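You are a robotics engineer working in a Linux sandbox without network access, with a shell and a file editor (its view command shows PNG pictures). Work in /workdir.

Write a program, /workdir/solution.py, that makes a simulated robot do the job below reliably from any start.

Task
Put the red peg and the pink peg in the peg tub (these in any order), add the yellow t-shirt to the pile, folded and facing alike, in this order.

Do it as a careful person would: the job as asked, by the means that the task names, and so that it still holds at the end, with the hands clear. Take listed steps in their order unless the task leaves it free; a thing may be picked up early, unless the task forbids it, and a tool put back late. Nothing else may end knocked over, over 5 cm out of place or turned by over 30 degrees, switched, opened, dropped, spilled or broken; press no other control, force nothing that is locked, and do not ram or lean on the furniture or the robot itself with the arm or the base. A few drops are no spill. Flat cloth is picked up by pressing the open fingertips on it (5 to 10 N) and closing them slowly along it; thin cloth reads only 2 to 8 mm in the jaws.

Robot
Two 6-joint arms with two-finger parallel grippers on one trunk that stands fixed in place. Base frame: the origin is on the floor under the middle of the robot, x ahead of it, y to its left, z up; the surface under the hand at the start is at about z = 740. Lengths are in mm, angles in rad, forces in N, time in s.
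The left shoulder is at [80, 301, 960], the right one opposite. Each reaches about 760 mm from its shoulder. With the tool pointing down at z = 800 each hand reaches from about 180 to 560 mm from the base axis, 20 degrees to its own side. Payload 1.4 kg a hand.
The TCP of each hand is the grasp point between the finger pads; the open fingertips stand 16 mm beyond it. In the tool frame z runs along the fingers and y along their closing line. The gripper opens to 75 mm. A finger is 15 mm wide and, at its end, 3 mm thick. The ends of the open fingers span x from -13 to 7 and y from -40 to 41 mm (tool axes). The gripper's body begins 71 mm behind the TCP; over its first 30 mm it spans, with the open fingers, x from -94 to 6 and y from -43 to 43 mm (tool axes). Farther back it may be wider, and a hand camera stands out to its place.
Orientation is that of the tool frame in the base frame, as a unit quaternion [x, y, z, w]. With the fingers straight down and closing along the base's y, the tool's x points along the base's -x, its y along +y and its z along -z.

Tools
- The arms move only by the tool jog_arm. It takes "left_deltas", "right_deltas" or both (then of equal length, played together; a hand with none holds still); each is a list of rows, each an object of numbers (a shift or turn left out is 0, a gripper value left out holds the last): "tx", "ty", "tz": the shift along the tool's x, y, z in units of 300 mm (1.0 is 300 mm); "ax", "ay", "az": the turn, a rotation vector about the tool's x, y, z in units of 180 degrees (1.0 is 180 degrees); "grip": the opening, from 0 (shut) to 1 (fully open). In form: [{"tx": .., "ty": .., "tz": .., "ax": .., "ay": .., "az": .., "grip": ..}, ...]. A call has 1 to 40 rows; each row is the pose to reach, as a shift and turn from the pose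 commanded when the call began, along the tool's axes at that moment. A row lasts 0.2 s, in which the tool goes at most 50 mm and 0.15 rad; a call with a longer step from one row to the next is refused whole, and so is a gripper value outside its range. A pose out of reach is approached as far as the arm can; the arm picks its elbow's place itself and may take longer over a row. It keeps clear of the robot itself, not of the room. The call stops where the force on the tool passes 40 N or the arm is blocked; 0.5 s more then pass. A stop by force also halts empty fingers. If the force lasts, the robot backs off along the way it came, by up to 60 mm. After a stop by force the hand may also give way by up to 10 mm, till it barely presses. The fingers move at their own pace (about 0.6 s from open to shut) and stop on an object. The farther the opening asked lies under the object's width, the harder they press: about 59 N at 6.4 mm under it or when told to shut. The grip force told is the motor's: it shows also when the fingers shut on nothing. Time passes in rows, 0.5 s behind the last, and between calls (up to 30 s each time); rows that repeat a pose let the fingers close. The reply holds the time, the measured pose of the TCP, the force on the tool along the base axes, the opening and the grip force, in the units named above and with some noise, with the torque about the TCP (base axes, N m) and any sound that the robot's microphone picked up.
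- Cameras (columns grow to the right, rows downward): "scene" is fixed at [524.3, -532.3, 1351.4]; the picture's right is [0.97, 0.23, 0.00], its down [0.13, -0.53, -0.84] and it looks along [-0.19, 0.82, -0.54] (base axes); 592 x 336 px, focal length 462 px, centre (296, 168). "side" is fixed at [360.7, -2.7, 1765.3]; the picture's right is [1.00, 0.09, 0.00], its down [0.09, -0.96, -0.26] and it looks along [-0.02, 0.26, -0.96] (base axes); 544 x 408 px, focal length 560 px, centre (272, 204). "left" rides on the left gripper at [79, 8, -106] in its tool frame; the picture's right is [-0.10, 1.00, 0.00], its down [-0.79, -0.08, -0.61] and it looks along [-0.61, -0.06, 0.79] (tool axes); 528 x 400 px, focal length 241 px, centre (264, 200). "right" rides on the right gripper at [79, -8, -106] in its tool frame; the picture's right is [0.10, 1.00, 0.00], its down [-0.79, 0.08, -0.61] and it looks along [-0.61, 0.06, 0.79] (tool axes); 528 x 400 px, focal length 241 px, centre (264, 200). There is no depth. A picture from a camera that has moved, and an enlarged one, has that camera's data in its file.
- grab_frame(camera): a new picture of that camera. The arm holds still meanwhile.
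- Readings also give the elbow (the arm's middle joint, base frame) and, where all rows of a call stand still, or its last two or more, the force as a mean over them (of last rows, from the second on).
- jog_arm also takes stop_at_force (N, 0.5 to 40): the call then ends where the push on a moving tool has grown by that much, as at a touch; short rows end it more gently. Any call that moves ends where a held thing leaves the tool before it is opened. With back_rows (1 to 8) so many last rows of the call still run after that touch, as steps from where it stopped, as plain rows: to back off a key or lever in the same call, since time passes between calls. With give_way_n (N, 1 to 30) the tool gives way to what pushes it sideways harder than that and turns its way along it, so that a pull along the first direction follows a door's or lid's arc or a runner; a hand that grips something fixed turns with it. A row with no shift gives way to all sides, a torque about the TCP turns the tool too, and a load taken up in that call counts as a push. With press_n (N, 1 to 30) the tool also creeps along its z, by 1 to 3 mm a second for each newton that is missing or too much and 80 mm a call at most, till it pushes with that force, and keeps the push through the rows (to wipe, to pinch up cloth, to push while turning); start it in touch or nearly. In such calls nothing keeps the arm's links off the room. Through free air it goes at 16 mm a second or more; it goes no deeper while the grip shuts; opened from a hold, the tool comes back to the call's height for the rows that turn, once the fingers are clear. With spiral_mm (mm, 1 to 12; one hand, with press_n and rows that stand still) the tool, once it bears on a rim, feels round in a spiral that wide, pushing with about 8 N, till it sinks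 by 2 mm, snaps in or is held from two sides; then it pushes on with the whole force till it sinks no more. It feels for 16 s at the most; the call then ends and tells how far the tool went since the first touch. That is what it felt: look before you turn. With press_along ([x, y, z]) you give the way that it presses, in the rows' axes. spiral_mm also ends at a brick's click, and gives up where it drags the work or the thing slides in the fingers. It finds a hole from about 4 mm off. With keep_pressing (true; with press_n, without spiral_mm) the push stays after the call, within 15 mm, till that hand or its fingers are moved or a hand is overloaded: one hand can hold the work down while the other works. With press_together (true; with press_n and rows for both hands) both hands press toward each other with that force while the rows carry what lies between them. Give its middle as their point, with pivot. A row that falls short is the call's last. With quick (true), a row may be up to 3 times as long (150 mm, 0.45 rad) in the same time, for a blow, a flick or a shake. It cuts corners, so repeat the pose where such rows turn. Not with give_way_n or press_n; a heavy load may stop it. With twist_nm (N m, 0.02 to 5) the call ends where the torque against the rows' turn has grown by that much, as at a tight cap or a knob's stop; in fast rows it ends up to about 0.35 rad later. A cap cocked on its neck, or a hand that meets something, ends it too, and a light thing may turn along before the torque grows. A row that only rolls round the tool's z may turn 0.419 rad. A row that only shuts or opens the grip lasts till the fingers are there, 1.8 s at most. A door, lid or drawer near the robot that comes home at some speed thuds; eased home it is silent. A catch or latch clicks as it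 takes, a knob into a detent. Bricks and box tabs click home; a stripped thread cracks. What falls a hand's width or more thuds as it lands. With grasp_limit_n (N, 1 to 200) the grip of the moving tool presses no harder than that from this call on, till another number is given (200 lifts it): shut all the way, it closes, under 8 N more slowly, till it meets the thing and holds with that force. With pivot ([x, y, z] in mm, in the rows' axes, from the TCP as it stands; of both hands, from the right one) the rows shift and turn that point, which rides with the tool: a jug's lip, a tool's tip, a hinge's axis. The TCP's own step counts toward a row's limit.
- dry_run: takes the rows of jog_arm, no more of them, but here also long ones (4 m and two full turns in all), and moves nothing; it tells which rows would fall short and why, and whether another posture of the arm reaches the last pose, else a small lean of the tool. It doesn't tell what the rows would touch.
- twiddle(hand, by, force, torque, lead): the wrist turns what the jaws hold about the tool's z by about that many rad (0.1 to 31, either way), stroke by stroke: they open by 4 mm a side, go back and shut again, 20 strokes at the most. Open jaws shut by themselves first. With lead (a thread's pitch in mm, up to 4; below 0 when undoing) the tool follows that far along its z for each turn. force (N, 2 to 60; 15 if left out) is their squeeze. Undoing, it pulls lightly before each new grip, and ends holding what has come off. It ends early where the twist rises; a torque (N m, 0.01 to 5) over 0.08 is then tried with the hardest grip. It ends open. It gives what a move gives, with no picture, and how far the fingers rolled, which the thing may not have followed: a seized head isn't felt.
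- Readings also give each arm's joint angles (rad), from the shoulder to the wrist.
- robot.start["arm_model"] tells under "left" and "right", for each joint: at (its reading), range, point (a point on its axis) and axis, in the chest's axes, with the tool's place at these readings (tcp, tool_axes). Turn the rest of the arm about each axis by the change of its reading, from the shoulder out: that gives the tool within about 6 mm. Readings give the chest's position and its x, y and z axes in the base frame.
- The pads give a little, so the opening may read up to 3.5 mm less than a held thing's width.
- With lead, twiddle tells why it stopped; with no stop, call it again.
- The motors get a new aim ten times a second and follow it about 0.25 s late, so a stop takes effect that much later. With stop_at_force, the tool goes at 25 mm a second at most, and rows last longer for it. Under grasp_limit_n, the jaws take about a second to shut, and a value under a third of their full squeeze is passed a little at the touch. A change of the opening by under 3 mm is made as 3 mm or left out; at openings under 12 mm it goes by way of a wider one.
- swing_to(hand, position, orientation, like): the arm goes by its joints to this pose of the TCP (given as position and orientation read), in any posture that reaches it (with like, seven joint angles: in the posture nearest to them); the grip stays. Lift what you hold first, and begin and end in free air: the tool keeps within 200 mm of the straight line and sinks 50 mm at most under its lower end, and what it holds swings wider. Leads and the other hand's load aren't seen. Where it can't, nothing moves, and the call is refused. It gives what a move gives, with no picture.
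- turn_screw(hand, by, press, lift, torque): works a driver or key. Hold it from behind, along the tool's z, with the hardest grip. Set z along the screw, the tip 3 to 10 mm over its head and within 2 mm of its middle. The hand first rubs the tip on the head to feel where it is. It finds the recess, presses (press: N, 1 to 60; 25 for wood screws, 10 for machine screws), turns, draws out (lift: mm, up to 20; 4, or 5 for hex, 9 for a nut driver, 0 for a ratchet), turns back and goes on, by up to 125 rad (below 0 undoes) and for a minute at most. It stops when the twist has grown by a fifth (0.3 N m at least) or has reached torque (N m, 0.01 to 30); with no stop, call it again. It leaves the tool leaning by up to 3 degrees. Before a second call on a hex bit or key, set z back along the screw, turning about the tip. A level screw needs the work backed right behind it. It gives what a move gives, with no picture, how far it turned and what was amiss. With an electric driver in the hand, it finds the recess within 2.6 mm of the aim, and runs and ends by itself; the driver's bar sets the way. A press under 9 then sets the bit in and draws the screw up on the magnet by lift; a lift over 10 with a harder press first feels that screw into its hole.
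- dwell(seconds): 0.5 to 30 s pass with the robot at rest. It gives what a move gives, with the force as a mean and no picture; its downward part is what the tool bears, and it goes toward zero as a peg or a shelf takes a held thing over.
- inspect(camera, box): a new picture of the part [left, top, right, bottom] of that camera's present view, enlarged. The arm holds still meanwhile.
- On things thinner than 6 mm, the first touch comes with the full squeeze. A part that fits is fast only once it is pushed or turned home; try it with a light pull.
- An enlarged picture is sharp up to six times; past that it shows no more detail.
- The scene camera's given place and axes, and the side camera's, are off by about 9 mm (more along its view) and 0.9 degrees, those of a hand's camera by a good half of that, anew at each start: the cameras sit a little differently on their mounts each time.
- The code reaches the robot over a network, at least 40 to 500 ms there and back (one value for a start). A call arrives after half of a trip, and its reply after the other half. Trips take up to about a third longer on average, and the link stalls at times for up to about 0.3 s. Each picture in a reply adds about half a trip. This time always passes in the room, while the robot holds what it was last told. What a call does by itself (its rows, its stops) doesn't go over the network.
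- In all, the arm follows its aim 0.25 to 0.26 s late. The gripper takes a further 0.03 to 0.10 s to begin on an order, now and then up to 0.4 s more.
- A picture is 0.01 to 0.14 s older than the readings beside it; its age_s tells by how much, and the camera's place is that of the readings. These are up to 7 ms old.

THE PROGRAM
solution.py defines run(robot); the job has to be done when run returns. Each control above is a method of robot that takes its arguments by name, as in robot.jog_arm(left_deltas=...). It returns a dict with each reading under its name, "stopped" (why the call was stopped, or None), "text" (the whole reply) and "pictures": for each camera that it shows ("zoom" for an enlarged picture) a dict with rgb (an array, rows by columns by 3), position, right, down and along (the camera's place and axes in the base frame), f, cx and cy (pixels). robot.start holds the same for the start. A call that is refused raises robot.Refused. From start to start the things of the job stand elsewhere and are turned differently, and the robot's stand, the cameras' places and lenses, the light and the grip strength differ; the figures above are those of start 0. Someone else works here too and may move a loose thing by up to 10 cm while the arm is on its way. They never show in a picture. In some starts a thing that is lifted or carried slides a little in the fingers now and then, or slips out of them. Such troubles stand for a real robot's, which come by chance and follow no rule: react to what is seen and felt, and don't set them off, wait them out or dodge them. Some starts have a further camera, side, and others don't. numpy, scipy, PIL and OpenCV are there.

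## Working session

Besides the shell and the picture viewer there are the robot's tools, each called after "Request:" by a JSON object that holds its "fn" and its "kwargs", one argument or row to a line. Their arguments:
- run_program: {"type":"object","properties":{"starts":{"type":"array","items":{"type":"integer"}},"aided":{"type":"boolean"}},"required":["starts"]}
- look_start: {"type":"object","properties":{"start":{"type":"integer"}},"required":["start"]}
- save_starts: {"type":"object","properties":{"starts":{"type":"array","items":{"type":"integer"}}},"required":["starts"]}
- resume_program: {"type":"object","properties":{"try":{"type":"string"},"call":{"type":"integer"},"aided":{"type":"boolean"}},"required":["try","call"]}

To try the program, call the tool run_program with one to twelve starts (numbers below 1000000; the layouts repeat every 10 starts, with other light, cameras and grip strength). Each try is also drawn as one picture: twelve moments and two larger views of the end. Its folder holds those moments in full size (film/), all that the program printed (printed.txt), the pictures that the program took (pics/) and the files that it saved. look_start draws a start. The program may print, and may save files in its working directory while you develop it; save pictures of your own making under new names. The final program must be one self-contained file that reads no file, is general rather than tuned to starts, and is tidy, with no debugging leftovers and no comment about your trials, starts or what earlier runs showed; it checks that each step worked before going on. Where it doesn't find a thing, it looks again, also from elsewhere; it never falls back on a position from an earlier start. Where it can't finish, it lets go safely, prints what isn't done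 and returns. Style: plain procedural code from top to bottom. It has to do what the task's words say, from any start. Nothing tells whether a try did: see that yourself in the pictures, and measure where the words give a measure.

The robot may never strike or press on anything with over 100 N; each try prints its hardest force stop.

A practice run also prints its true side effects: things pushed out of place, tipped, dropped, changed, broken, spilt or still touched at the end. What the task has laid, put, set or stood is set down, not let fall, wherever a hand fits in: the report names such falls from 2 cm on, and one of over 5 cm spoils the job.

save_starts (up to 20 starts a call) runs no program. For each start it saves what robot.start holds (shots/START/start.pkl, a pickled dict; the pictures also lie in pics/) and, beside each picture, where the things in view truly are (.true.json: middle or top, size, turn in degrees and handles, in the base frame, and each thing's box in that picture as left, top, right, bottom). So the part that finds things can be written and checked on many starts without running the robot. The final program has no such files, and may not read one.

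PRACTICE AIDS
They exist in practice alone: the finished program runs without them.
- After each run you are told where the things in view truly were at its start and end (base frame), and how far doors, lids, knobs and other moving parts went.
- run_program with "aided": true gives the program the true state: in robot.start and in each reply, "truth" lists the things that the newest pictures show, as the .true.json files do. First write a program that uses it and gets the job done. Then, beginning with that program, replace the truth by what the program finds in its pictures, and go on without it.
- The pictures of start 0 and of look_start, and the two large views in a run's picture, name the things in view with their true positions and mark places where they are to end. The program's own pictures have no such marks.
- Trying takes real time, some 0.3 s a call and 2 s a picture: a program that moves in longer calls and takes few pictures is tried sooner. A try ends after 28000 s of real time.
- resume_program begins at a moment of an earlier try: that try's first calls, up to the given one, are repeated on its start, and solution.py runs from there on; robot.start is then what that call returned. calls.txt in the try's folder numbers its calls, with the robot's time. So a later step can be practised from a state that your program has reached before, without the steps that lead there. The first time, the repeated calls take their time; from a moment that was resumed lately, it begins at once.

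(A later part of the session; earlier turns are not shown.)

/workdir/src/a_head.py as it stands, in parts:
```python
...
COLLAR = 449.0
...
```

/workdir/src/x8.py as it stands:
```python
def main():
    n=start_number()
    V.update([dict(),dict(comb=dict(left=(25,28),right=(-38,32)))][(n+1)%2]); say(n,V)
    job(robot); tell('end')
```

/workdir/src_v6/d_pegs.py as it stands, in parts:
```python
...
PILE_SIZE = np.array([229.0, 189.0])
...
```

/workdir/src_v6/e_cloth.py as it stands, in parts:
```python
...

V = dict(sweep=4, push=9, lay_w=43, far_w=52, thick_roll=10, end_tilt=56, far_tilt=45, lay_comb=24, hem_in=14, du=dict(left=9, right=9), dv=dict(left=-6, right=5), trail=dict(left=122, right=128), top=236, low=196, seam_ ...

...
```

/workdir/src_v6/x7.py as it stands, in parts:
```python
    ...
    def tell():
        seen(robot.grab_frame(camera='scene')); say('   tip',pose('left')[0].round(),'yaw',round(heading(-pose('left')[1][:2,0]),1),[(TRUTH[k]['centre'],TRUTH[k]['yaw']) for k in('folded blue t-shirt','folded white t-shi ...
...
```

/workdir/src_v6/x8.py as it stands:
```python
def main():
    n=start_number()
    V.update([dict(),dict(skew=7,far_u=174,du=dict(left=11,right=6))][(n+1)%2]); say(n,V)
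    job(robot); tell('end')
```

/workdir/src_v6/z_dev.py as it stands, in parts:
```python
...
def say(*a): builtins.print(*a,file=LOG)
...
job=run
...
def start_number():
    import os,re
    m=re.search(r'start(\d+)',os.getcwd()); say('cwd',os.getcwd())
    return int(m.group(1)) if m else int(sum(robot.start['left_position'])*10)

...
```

```bash
cd /workdir && cat src/e_cloth.py
```

```text
# ---------------------------------------------------------------- handling cloth

V = dict(sweep=4, push=9, comb=dict(left=(0, 24), right=(0, 24)), hem_in=14, du=dict(left=15, right=12), dv=dict(left=-4, right=9), trail=dict(left=118, right=124), seam_line=101, pats=(-88, -45, 30), skew=7, far_u=174)  #dev

# A pinch at the cloth's edge: where the outer finger stands, the way it sweeps, the tool, its opening,
# its roll, and the least width that shows all layers to be in the jaws.
Grip = namedtuple("Grip", "point way tool opening roll least")


def holds_cloth(hand, least=0.9):
    return least < now[hand + "_grip_width"] < 14


def over_grip(grip, z):
    return at(grip.point + grip.way * grip.opening / 2, z)


def press_down(grips):
    """Set the open fingertips down, the outer one on the table and the inner one on the cloth."""
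    def leg(grip, height, push=0.0):
        return over_grip(grip, CLOTH + height), swing(grip.roll, heading(grip.way)) @ grip.tool, grip.opening, -UP * push

    for _ in range(2):
        move({h: [leg(g, 45), leg(g, 18)] for h, g in grips.items()}, step=(35, 10))
        settle(grips)
        move({h: [leg(g, 1)] + [leg(g, 0, V["push"] * k / 3) for k in (1, 2, 3)] for h, g in grips.items()}, step=4)
        if all(np.linalg.norm((pose(h)[0] - over_grip(g, 0))[:2]) < 9 for h, g in grips.items()):
            break


def sweep(hand, grip):
    """The path that shuts the hand with its inner finger standing still, rolling to keep the outer one down."""
    start = over_grip(grip, np.clip(pose(hand)[0][2] - 1, TABLE - 6, TABLE + 6))
    return [(start + at(grip.way * part * grip.opening / 2, -part),
             swing(grip.roll / max(gap, 0.55), heading(grip.way)) @ grip.tool, gap * grip.opening,
             at(grip.way * V["sweep"] * share, -V["push"]))
            for part, gap, share in ((0.1, 0.9, 0.7), (0.3, 0.72, 1), (0.5, 0.54, 1), (0.7, 0.36, 1), (1, 0, 0.7), (1, 0, 0.3))]


def aim_again(hand, grip):
    """The grip moved to where the hand's camera now sees the edge, and a little wider."""
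    labels = top_view(look(hand), np.r_[grip.point, heading(grip.way)], (-15, 50, -4, 4), CLOTH + 2)
    cloth = np.flatnonzero(np.mean(labels == YELLOW, axis=1) > 0.5)
    ahead = cloth[0] - 15 - 8 if len(cloth) > 10 else 0
    say("aim again", hand, ahead)  #dev
    return grip._replace(point=grip.point + grip.way * ahead, opening=grip.opening + 5, roll=grip.roll - 1.5,
                         least=0.9 * grip.least)


def pinch(grips):
    """Pinch up the cloth with each hand's grip. Gives where each inner finger took hold."""
    move({h: [(over_grip(g, CLOTH + 85), g.tool, g.opening)] for h, g in grips.items()})
    holds = {}
    for _ in range(4):
        press_down(grips)
        holds.update({h: pose(h)[0][:2] + g.way * g.opening / 2 for h, g in grips.items()})
        shut = move({h: sweep(h, g) for h, g in grips.items()}, grasp_limit_n=200)
        grips = {h: g for h, g in grips.items() if not (shut and holds_cloth(h, g.least))}
        if not grips:
            say("holds", [now[h + "_grip_width"] for h in HANDS])  #dev
            return holds
        say("MISSED", list(grips), [now[h + "_grip_width"] for h in HANDS])  #dev
        move({h: [(arms[h]["aim"][0] + UP * 7, None, 22.0), (None, None, None), (at(g.point, CLOTH + 10), g.tool, None),
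                  (over_grip(g, CLOTH + 55), None, g.opening)] for h, g in grips.items()}, step=(10, 10, 10, 25))
        grips = {h: aim_again(h, g) for h, g in grips.items()}
    raise Failed("the yellow t-shirt could not be pinched up")


def carry(paths, step):
    """Play paths with cloth in the hands; after a stop, go on from the nearest point."""
    step = np.resize(step, len(next(iter(paths.values()))))
    for _ in range(3):
        if move(paths, step):
            return
        done = np.argmin(sum(np.linalg.norm([leg[0] - pose(h)[0] for leg in path], axis=1) for h, path in paths.items()))
        paths, step = {h: path[done:] for h, path in paths.items()}, step[done:]
    raise Failed("a hand was held up while it carried the yellow t-shirt")


def let_go(combs, onward):
    """Open the hands, brush each turned edge flat by combs[hand] mm along onward, and take them away."""
    paths = {}
    for hand, comb in combs.items():
        tip = arms[hand]["aim"][0] + at(onward * comb, 0)
        back = at(-unit(outward(hand, tip)), 0)
        paths[hand] = [(None, None, 24.0), (None, None, None)] + [
            (p, None, None) for p in (tip, tip + UP * 28 + back * 4, tip + UP * 75 + back * (70 if tip[0] > 340 else 40))]
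    move(paths, step=(40, 40, 15, 20, 40))
    rest(*combs)


def over_fold(reach, bulge):
    """The way of a held edge over its fold line, as (distance past the line, height), the cloth hanging slack."""
    part = np.linspace(-0.75, 1, 8)
    return np.c_[part * reach, (1 - np.abs(part)) * (reach + 4 * bulge * np.abs(part))]


def look_at_shirt(frame, middle, hand="left"):
    return look_from_above(hand, to_base(frame, middle), frame[2] - SIDE[hand] * 85, 1000)


def find_flat_shirt(frame, side):
    """The shirt's frame, fitted to its edges on the side that is still flat. It is searched for if it has moved."""
    for _ in range(3):
        views = [look_at_shirt(frame, (225, v)) for v in ((150, 0) if side > 0 else (-60,))]
        rest("left")
        found, share = fit_shirt(views, frame, side)
        labels = np.array([top_view(view, found, (10, 400, -140, 140), CLOTH) for view in views])
        say("flat", frame.round(1), found.round(1), share, np.mean(labels[labels != UNKNOWN] == YELLOW))  #dev
        if share > 0.7 and np.mean(labels[labels != UNKNOWN] == YELLOW) > 0.95:
            return found
        found = search_shirt(views + [look("scene")])
        frame = frame if found is None else found
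    raise Failed("the yellow t-shirt does not lie flat where it can be seen")


def yellow_outline(views, frame, z):
    """The largest patch of yellow, as points of a frame."""
    box = (-160, 560, -330, 330)
    votes = sum((labels == YELLOW) * 1.0 - (labels == BARE) for labels in (top_view(v, frame, box, z) for v in views))
    found = blobs(cv2.morphologyEx((votes > 0).astype(np.uint8), cv2.MORPH_OPEN, np.ones((5, 5), np.uint8)), 9)
    if not found:
        raise Failed("the yellow t-shirt is lost from view")
    return found[0] + [box[0], box[2]]


def border(points, axis, sign, first, last):
    """The patch's border on one side along an axis, as (place across, place along) from first to last across."""
    across = np.floor(points[:, 1 - axis]).astype(int)
    found = [(k + 0.5, sign * (sign * points[across == k, axis]).max())
             for k in range(int(first), int(last), 2) if (across == k).any()]
    if len(found) < 3:
        raise Failed("the yellow t-shirt does not lie as expected")
    return np.array(found)


def edge_at(points, axis, sign, first, last):
    return np.median(border(points, axis, sign, first, last)[:, 1])


# ---------------------------------------------------------------- folding
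# The shirt lies back up, its hem toward the robot. The right sleeve is turned in, the left side is folded
# over, and the hem is laid on the shoulders. The right side goes under as the shirt is laid on the pile.

WORK_HEM = np.array([255.0, 15.0])
LONGEST_DRAG = 110.0
FOLD_LINE = {1: 89.0, -1: -160.0}


def side_hands(side):
    """The hand for the cuff and the hand for the side seam."""
    return HANDS if side > 0 else HANDS[::-1]


def seam_place(frame):
    """How far up from the hem a hand has room to take the side seam."""
    return max(25, 286 - frame[0])


def take_side(frame, side, edges):
    """Pinch the cuff, the side seam or both, at each hand's point of the edge. Gives the holds in the frame."""
    grips = {}
    for hand, (u, v) in edges.items():
        yaw, tilt, opening, roll = (-8, 6, 28, 3.5) if hand == side_hands(side)[0] else (50, 31, 38, 2.5)
        point, yaw = to_base(frame, (u, v + side * 4)), frame[2] + side * yaw
        grips[hand] = Grip(point, unit(yaw - side * 90), reaching(hand, at(point, CLOTH + 85), yaw, tilt, yaw), opening, roll, 1.5)
    return {h: to_frame(frame, p) for h, p in pinch(grips).items()}


def drag_by_side(frame, side, goal):
    """Take the flat side with both hands and draw the shirt to the goal frame. Gives the holds."""
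    for _ in range(3):
        edges = zip(side_hands(side), (CUFF_CORNER - [3, 2], (seam_place(frame), HEM_CORNER[1])))
        holds = take_side(frame, side, {h: (u, side * v) for h, (u, v) in edges})
        say("holds", holds)  #dev
        paths = {h: [(at(to_base(f, hold), arms[h]["aim"][0][2] + 10), None, None) for f in (frame, goal)]
                 for h, hold in holds.items()}
        if move(paths, step=(10, 14)) and all(holds_cloth(h) for h in holds):
            return holds
        let_go({h: 12 for h in holds}, unit(frame[2] + side * 90))
        frame = find_flat_shirt(frame, side)
    raise Failed("the yellow t-shirt kept slipping from the fingers")


def turn_over(frame, side, holds):
    """Carry the holds over that side's fold line and lay them down."""
    paths = {}
    for hand, (u, v) in holds.items():
        line, yaws, tilt, toward = ((abs(FOLD_LINE[side]), (-8, -14), 8, None) if hand == side_hands(side)[0]
                                    else (V["seam_line"], (46, 10), 38, 78))
        reach = max(side * v - line - 3, 10)
        places = [at(to_base(frame, (u, v - side * (reach + past))), CLOTH + max(height + 3, 14))
                  for past, height in over_fold(reach, 16)]
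        paths[hand] = [(p, reaching(hand, p, frame[2] + side * yaw, tilt, toward), None)
                       for p, yaw in zip(places, np.linspace(*yaws, len(places)))]
    carry(paths, [24] * 6 + [16, 12])
    let_go({h: 20 for h in holds}, unit(frame[2] - side * 90))


def fold_side(frame, side, holds):
    """Turn the held side in, and again whatever is then seen beyond its line. Gives the shirt's outline."""
    cuff_hand, seam_hand = side_hands(side)
    for _ in range(3):
        turn_over(frame, side, holds)
        points = yellow_outline([look_at_shirt(frame, (225, 20 if side > 0 else -110), cuff_hand)], frame, CLOTH + 4)
        say("strip" if side > 0 else "sleeve", border(points, 1, side, 10, 420)[::20, 1].round())  #dev
        rest(cuff_hand)
        sleeve, u = border(points, 1, side, 260, 400), seam_place(frame)
        edges = {cuff_hand: sleeve[np.argmax(side * sleeve[:, 1])]}
        if side > 0:
            edges[seam_hand] = (u, edge_at(points, 1, side, u - 5, u + 25))
        edges = {h: (u, v) for h, (u, v) in edges.items() if side * (v - FOLD_LINE[side]) > 28}
        if not edges:
            return points
        holds = take_side(frame, side, edges)
    raise Failed("a side of the yellow t-shirt would not stay folded in")


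def fold_in_half(frame, points):
    """Lay the hem on the shoulders, a little inside their left edge. Gives the frame at the middle of the fold."""
    way, corners = unit(frame[2]), {}
    for hand, s in SIDE.items():
        v = s * max(s * edge_at(points, 1, s, 10, 45) - 15, 58)
        corners[hand] = to_base(frame, (edge_at(points, 0, -1, v - 8, v + 8) - 6, v))
    shift = np.clip(edge_at(points, 1, 1, 300, 400) - V["hem_in"] - edge_at(points, 1, 1, 10, 45), -20, 20)
    tilt = np.interp(np.linalg.norm(corners["left"] - corners["right"]), (130, 190, 240), (30, 20, 10))
    holds = pinch({h: Grip(corners[h], way, tool(frame[2] - s * 88, tilt), 30, 4.5, 1.5) for h, s in SIDE.items()})
    holds = {h: to_frame(frame, p) for h, p in holds.items()}
    say("holds", holds, "shift", shift)  #dev

    def place(hand, u, aside, height):
        return at(to_base(frame, (u, holds[hand][1] + aside)), CLOTH + height)

    held = np.mean([u for u, v in holds.values()])
    above = max(held, 280 - frame[0])
    carry({h: [(place(h, held, 0, 20), None, None), (place(h, above, 0, 260), tool(frame[2] - s * 88, 26), None)]
           for h, s in SIDE.items()}, (10, 25))
    points = yellow_outline([look(h) for h in HANDS], frame, CLOTH + 3)
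    neck = np.clip(np.percentile(points[np.abs(points[:, 1]) < 75, 0], 99.8), above + 220, above + 310)
    fold, reach = neck - PILE_SIZE[0], COLLAR - held - PILE_SIZE[0] - 9
    paths = {h: [] for h in HANDS}
    for past, height in over_fold(reach, 16)[3:]:
        for hand, s in SIDE.items():
            tip = place(hand, fold + past * (1 - s * V["skew"] / reach), shift * past / reach, max(height + 14, 15))
            yaw = frame[2] - s * (88 - 10 * past / reach)
            paths[hand].append((tip, reaching(hand, tip, yaw, tilt + 8, yaw + s * 30 * past / reach), None))
    carry(paths, (25, 25, 25, 20, 14))
    for hand, s in SIDE.items():
        ahead = arms[hand]["aim"][0] + at(way * 20, 0)
        R = reaching(hand, ahead + UP * 30, frame[2] - s * 78, tilt + 8, frame[2] - s * 48)
        paths[hand] = [(None, None, 24.0), (None, None, None), (ahead, R, None), (ahead + UP * 35, R, None),
                       (ahead + at(unit(frame[2] + s * 140) * 70, 90), R, None)]
    move(paths, step=(40, 40, 15, 20, 40))
    rest(*HANDS)
    return np.r_[to_base(frame, (fold, 0)), frame[2]]


def fold_shirt(frame):
    """Make the three folds on the table. Gives the frame at the middle of the last one."""
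    frame = find_flat_shirt(frame, -1)
    goal = np.array([WORK_HEM[0], max(WORK_HEM[1], frame[1] - LONGEST_DRAG), 0])
    holds = drag_by_side(frame, -1, goal)
    let_go({"left": 6}, unit(goal[2] - 90))
    fold_side(goal, -1, {"right": holds["right"]})
    frame = find_flat_shirt(goal, 1)
    goal = np.r_[to_base(frame, (0, 8)), frame[2]]
    return fold_in_half(goal, fold_side(goal, 1, drag_by_side(frame, 1, goal)))


def measure_bundle(frame):
    """The shirt folded in half: the frame at its near left corner, and its length."""
    points = yellow_outline([look_at_shirt(frame, (115, 0))], frame, CLOTH + 12)
    fold = edge_at(points, 0, -1, -40, 70)
    edge = border(points, 1, 1, fold + 20, fold + 190)
    slope, offset = np.polyfit(*edge.T, 1)
    corner = np.r_[to_base(frame, (fold, offset + slope * fold)), frame[2] + np.degrees(slope)]
    length = np.percentile(points[np.abs(points[:, 1]) < 75, 0], 99.8) - fold
    say("bundle", corner.round(1), "length", length, "edge", edge[::10, 1].round(), np.ptp(points, axis=0))  #dev
    if abs(length - PILE_SIZE[0]) > 40 or np.any(np.ptp(points, axis=0) > (300, 330)):
        raise Failed("the yellow t-shirt did not fold neatly in half")
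    return corner, length


# ---------------------------------------------------------------- the pile
# Both hands are needed to lay the shirt, and the right one does not reach the pile's place.
# So the pile is drawn up beside the shirt and pushed back afterwards.

def pile_route(pile, goal):
    """Frames from the pile's to the goal's. Pushed from its side it goes where it points, so it is steered."""
    gap = goal[:2] - pile[:2]
    s, t = np.sign(gap[1]), np.linspace(0, 1, 11)[:, None]
    first, last = (s * np.linalg.norm(gap) * unit(frame[2] + 90) for frame in (pile, goal))
    places = pile[:2] + gap * t ** 2 * (3 - 2 * t) + first * t * (1 - t) ** 2 + last * t ** 2 * (t - 1)
    ways = s * (gap * 6 * t * (1 - t) + first * (1 - t) * (1 - 3 * t) + last * t * (3 * t - 2))
    return [np.r_[place, np.clip(heading(way) - 90, -28, 28)] for place, way in zip(places, ways)]


def push_pile(pile, goal):
    """Slide the pile to the goal frame, the open fingertips against the side of its lowest shirt."""
    s = np.sign(goal[1] - pile[1])

    def pusher(frame, gap, z, push=0.0):
        tip = at(to_base(frame, (0, -s * (PILE_SIZE[1] / 2 + gap))), z)
        yaw = np.clip(frame[2] - s * 90, outward("left", tip) - 122, outward("left", tip) + 112)
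        return tip, (reaching("left", tip, yaw) if s < 0 else tool(yaw, -11)), None, -UP * push

    go("left", *pusher(pile, 34, 850)[:2], 75.0, clear=870)
    move({"left": [pusher(pile, 34, TABLE + 25), pusher(pile, 34, TABLE + 3), pusher(pile, 34, TABLE, 7)]}, step=(20, 7, 3))
    low = np.clip(pose("left")[0][2], TABLE - 5, TABLE + 10) + 11
    path = [pusher(pile, 34, low)] + [pusher(frame, -1, low) for frame in pile_route(pile, goal)]
    pushed = move({"left": path}, step=[6, 7] + [13] * 10)
    tip = arms["left"]["aim"][0] + at(unit(goal[2] - s * 90) * (28 if pushed else 10), 4)
    move({"left": [(tip, None, None), (at(tip, 865), reaching("left", at(tip, 865), goal[2] - s * 85), None)]}, step=(10, 30))


def move_pile(pile, goal, within):
    """Push the pile till it is seen no more than within mm short of the goal. Gives where it then is."""
    s = np.sign(goal[1] - pile[1])
    for _ in range(3):
        if s * to_frame(pile[:3], goal)[1] <= within:
            break
        aside, ahead = to_frame(pile[:3], goal)
        turn = np.clip(goal[2] - pile[2], -abs(ahead) / 8, abs(ahead) / 8)
        push_pile(pile, np.r_[to_base(pile, (np.clip(aside, -abs(ahead) / 3, abs(ahead) / 3), ahead)), pile[2] + turn])
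        pile = find_pile(goal, -85 if s < 0 else 10)
        say("moved", goal.round(1), pile.round(1))  #dev
    return pile


def take_bundle(corner):
    """Pinch all layers of the left edge, near the fold and near the shoulder. Gives the holds in the corner's frame."""
    grips = {}
    for hand, u, out, yaw, tilt, opening, roll, least in (("right", 32, 5, 47, 33, 43, 6.5, 2.8),
                                                          ("left", V["far_u"], 7, -30, 14, 52, 10, 4.6)):
        point = to_base(corner, (u - opening * np.sin(np.radians(yaw)), out))
        grips[hand] = Grip(point, unit(corner[2] + yaw - 90), tool(corner[2] + yaw, tilt), opening, roll, least)
    return {h: to_frame(corner, p) for h, p in pinch(grips).items()}


def lay_on_pile(corner, length, pile, holds):
    """Lift the shirt by its left edge, let its right side trail onto the pile, and lay it over, front up."""
    say("holds", holds)  #dev
    tools = {"right": ((47, 34, 47), (40, 44, 56), (26, 60, 70), (16, 72, 74), (12, 76, 74), (8, 76, 74),
                       (4, 72, 74), (0, 68, 74), (-4, 60, 74), (-6, 56, 74)),
             "left": ((-30, 14, -30), (-30, 14, -30), (-30, 18, -30), (-30, 22, -20), (-30, 22, -15), (-28, 18, -15),
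                      (-24, 10, -15), (-20, 4, -15), (-16, 0, -15), (-14, 0, -15))}
    paths = {}
    for hand, (u, v) in holds.items():
        trail = V["trail"][hand]
        route = [(-60, 184 + v), (36, 231 + v), (trail, 236 + v), (trail + 4, 196 + v)]
        route += [(PILE_SIZE[1] / 2 + V["dv"][hand] - past, max(height + 18, 16)) for past, height in over_fold(PILE_SIZE[1] + v, 24)[4:]]
        places = [at(to_base(corner, (u, v)), CLOTH + 30), at(to_base(corner, (u, v + 15)), PILE_TOP + 60)]
        places += [at(to_base(pile, (u - length / 2 + V["du"][hand], across)), PILE_TOP + height) for across, height in route]
        paths[hand] = [(p, reaching(hand, p, pile[2] + yaw, tilt, toward), None) for p, (yaw, tilt, toward) in zip(places, tools[hand])]
    carry({h: path[:6] for h, path in paths.items()}, (10, 20, 22, 22, 20, 15))
    carry({h: path[6:] for h, path in paths.items()}, (18, 20, 18, 12))


def leave_on_pile(pile):
    """Open one hand after the other, each brushing the held edge flat as it draws out to the right."""
    onward = at(unit(pile[2] - 90), 0)
    for hand in ("right", "left"):
        tip = arms[hand]["aim"][0]
        if hand == "left":
            move({hand: [(tip, tool(pile[2] + 4, 45, pile[2] + 74), None)]})
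        tip = tip + at(unit(pile[2] - 90 + V["comb"][hand][0]) * V["comb"][hand][1], 0)
        move({hand: [(None, None, 22.0), (None, None, None), (tip, None, None), (tip + onward * 25 + UP * 8, None, None),
                     (at(tip + onward * 110, 870), tool(0, 25, 60), None)]}, step=(40, 40, 10, 14, 40))
        rest(hand)


def press_flat(pile):
    """Press down the edge that was held, with the flat side of the right hand's shut fingers."""
    R = tool(pile[2] - 4, 64, pile[2] + 80)
    places = [at(to_base(pile, (u, -42)), PILE_TOP + 8) for u in V["pats"]]
    go("right", places[0] + UP * 70, R, 0.0)
    for place in places:
        move({"right": [(place + UP * 55, R, None), (place + UP * 8, R, None)] + [(place, R, None, -UP * 12)] * 3
              + [(place + UP * 55, R, None)]}, step=(30, 10, 4, 4, 4, 20))
    move({"right": [(at(to_base(pile, (0, -200)), 880), tool(0, 25, 60), 40.0)]})
    rest("right")


def lies_neatly(pile):
    """Whether the shirt's edges lie within 25 mm of the pile's."""
    view = look_from_above("left", pile, pile[2] - 85, 1020)
    points = np.argwhere(top_view(view, pile[:3], (-200, 200, -200, 200), PILE_TOP + 14) == YELLOW) - 199.5
    if len(points) < 10000:
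        return False
    edges = np.percentile(points, (0.3, 99.7), axis=0) - np.outer((-0.5, 0.5), PILE_SIZE)
    say("placed", edges.T.round().ravel())  #dev
    return np.abs(edges).max() < 25


def add_to_pile(frame, home):
    """Lay the folded shirt on the pile. Gives what is amiss afterwards."""
    corner, length = measure_bundle(frame)
    home = find_pile(home)
    say("home", home.round())  #dev
    pile = move_pile(home, np.r_[to_base(corner, (length / 2 - 18, PILE_SIZE[1] / 2 + 40)), corner[2] + 6], 25)
    say("pile", pile.round(1))  #dev
    amiss = []
    try:
        corner, length = measure_bundle(frame)
        rest("left")
        tell("bundle")  #dev
        lay_on_pile(corner, length, pile, take_bundle(corner))
        leave_on_pile(pile)
        tell("laid")  #dev
        press_flat(pile)
        tell("pressed")  #dev
        if not lies_neatly(pile):
            amiss.append("the yellow t-shirt does not lie neatly on the pile")
    except Failed as reason:
        amiss.append(f"the yellow t-shirt is not on the pile: {reason}")
        let_go_safely()
    sideview(pile)  #dev
    pile = move_pile(pile, home, 20)
    say("final")  #dev
    if np.linalg.norm(pile[:2] - home[:2]) > 50:
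        amiss.append("the pile is not back in its place")
    return amiss


# ---------------------------------------------------------------- the job

def let_go_safely():
    """Set down whatever the hands still hold, and take them away."""
    holding = [h for h in HANDS if arms[h]["opening"] == 0]
    if holding:
        move({h: [(at(arms[h]["aim"][0], TABLE + 10), None, None)] for h in holding}, step=8, stop_at_force=12)
        move({h: [(None, None, 35.0), (None, None, None)] for h in holding}, grasp_limit_n=200)
    rest(*HANDS)


def run(the_robot):
    global robot
    robot = the_robot
    set_up_arms()
    undone = ["the pegs are not both in the tub", "the yellow t-shirt is not on the pile"]
    try:
        frame = find_shirt_and_calibrate()
        pile = find_pile(np.array(SEARCH_PLACES[2], float))
        put_pegs_in_tub(pile)
        undone.pop(0)
        undone = add_to_pile(fold_shirt(frame), pile)
    except (Failed, robot.Refused) as reason:
        print("Stopped:", reason)
    try:
        let_go_safely()
    except (Failed, robot.Refused) as reason:
        undone.append(f"the hands are not clear: {reason}")
    print("Not done: " + "; ".join(undone) if undone else "Done.")
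```

```bash
cd /workdir && cp -r src src_v7 && python3 - <<'E'
import re
p='src/e_cloth.py'; s=open(p).read()
s=s.replace("du=dict(left=15, right=12)","du=dict(left=12, right=9)").replace("far_u=174","far_u=178")
s=s.replace("fold, reach = neck - PILE_SIZE[0], COLLAR - held - PILE_SIZE[0] - 9","fold, reach = neck - FOLDED_LENGTH, COLLAR - held - FOLDED_LENGTH - 9")
s=s.replace("LONGEST_DRAG = 110.0\n","LONGEST_DRAG = 110.0\nFOLDED_LENGTH = 233.0\n")
open(p,'w').write(s)
open('src/x8.py','w').write('''def main():
    n=start_number(); say(n,V)
    job(robot); tell('end')
''')
E
./mk.sh x8.py && cat sm.sh an1.py && ls runs | tail -5
```

```text
for d in runs/$1_start*; do echo "== $d $(grep -E '^holds \[|^MISSED' $d/log.txt | sed 's/holds //' | tr '\n' ' ')"; grep -E "^(placed|Done|Not done|Stopped|Traceback|TELL end)" $d/log.txt | cut -c1-170;  grep -E "force|blocked" $d/log.txt | grep -v "^{" | head -3 | cut -c1-200; done
import re,glob,sys,numpy as np
np.set_printoptions(suppress=True,linewidth=220)
rows=[]
for d in sorted(sum((glob.glob(f'runs/{r}_*') for r in sys.argv[1:]),[])):
    L=open(d+'/log.txt').read()
    try:
        pile=np.array(re.search(r'^pile \[(.*?)\]',L,re.M).group(1).split(),float)
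        c=re.findall(r'^  carry:.*?\|r \[(.*?)\] e\[(.*?)\] F\[(.*?)\] w(\S+) \|l \[(.*?)\] e\[(.*?)\] F\[(.*?)\] w(\S+)',L,re.M)[-2:]
        T=lambda n:re.search(r'^TELL '+n+r' (\S+) neck \[(.*?)\] centre \[(.*?)\] corners (\[\[.*?\]\])',L,re.M).groups()
        b=T('bundle'); p=T('pressed'); e=T('end')
        holds=eval(re.findall(r'^holds (\{.*\})',L,re.M)[-1],{'array':np.array})
        m=re.findall(r'^bundle \[(.*?)\] length (\S+) edge \[.*?\] \[(.*?)\]',L,re.M)[-1]
        bc=np.array(eval(b[3])); wid=np.ptp(bc[:,1])
        placed=re.search(r'^placed \[(.*?)\]',L,re.M).group(1)
        print(d[5:],'pile',pile[:3].round(),'r e',c[0][1],'F',c[0][2],'| l e',c[0][5],'| end e',c[1][1],'/',c[1][5],'| hold v',round(holds['right'][1]),round(holds['left'][1]),'w',c[1][3],c[1][7],'wid',wid,m[2],'| centre',p[2],'placed',placed,'end',e[2])
    except Exception as x: print(d,x)
039_start0
040_start82
041_start82
042_start82
043_start2
```

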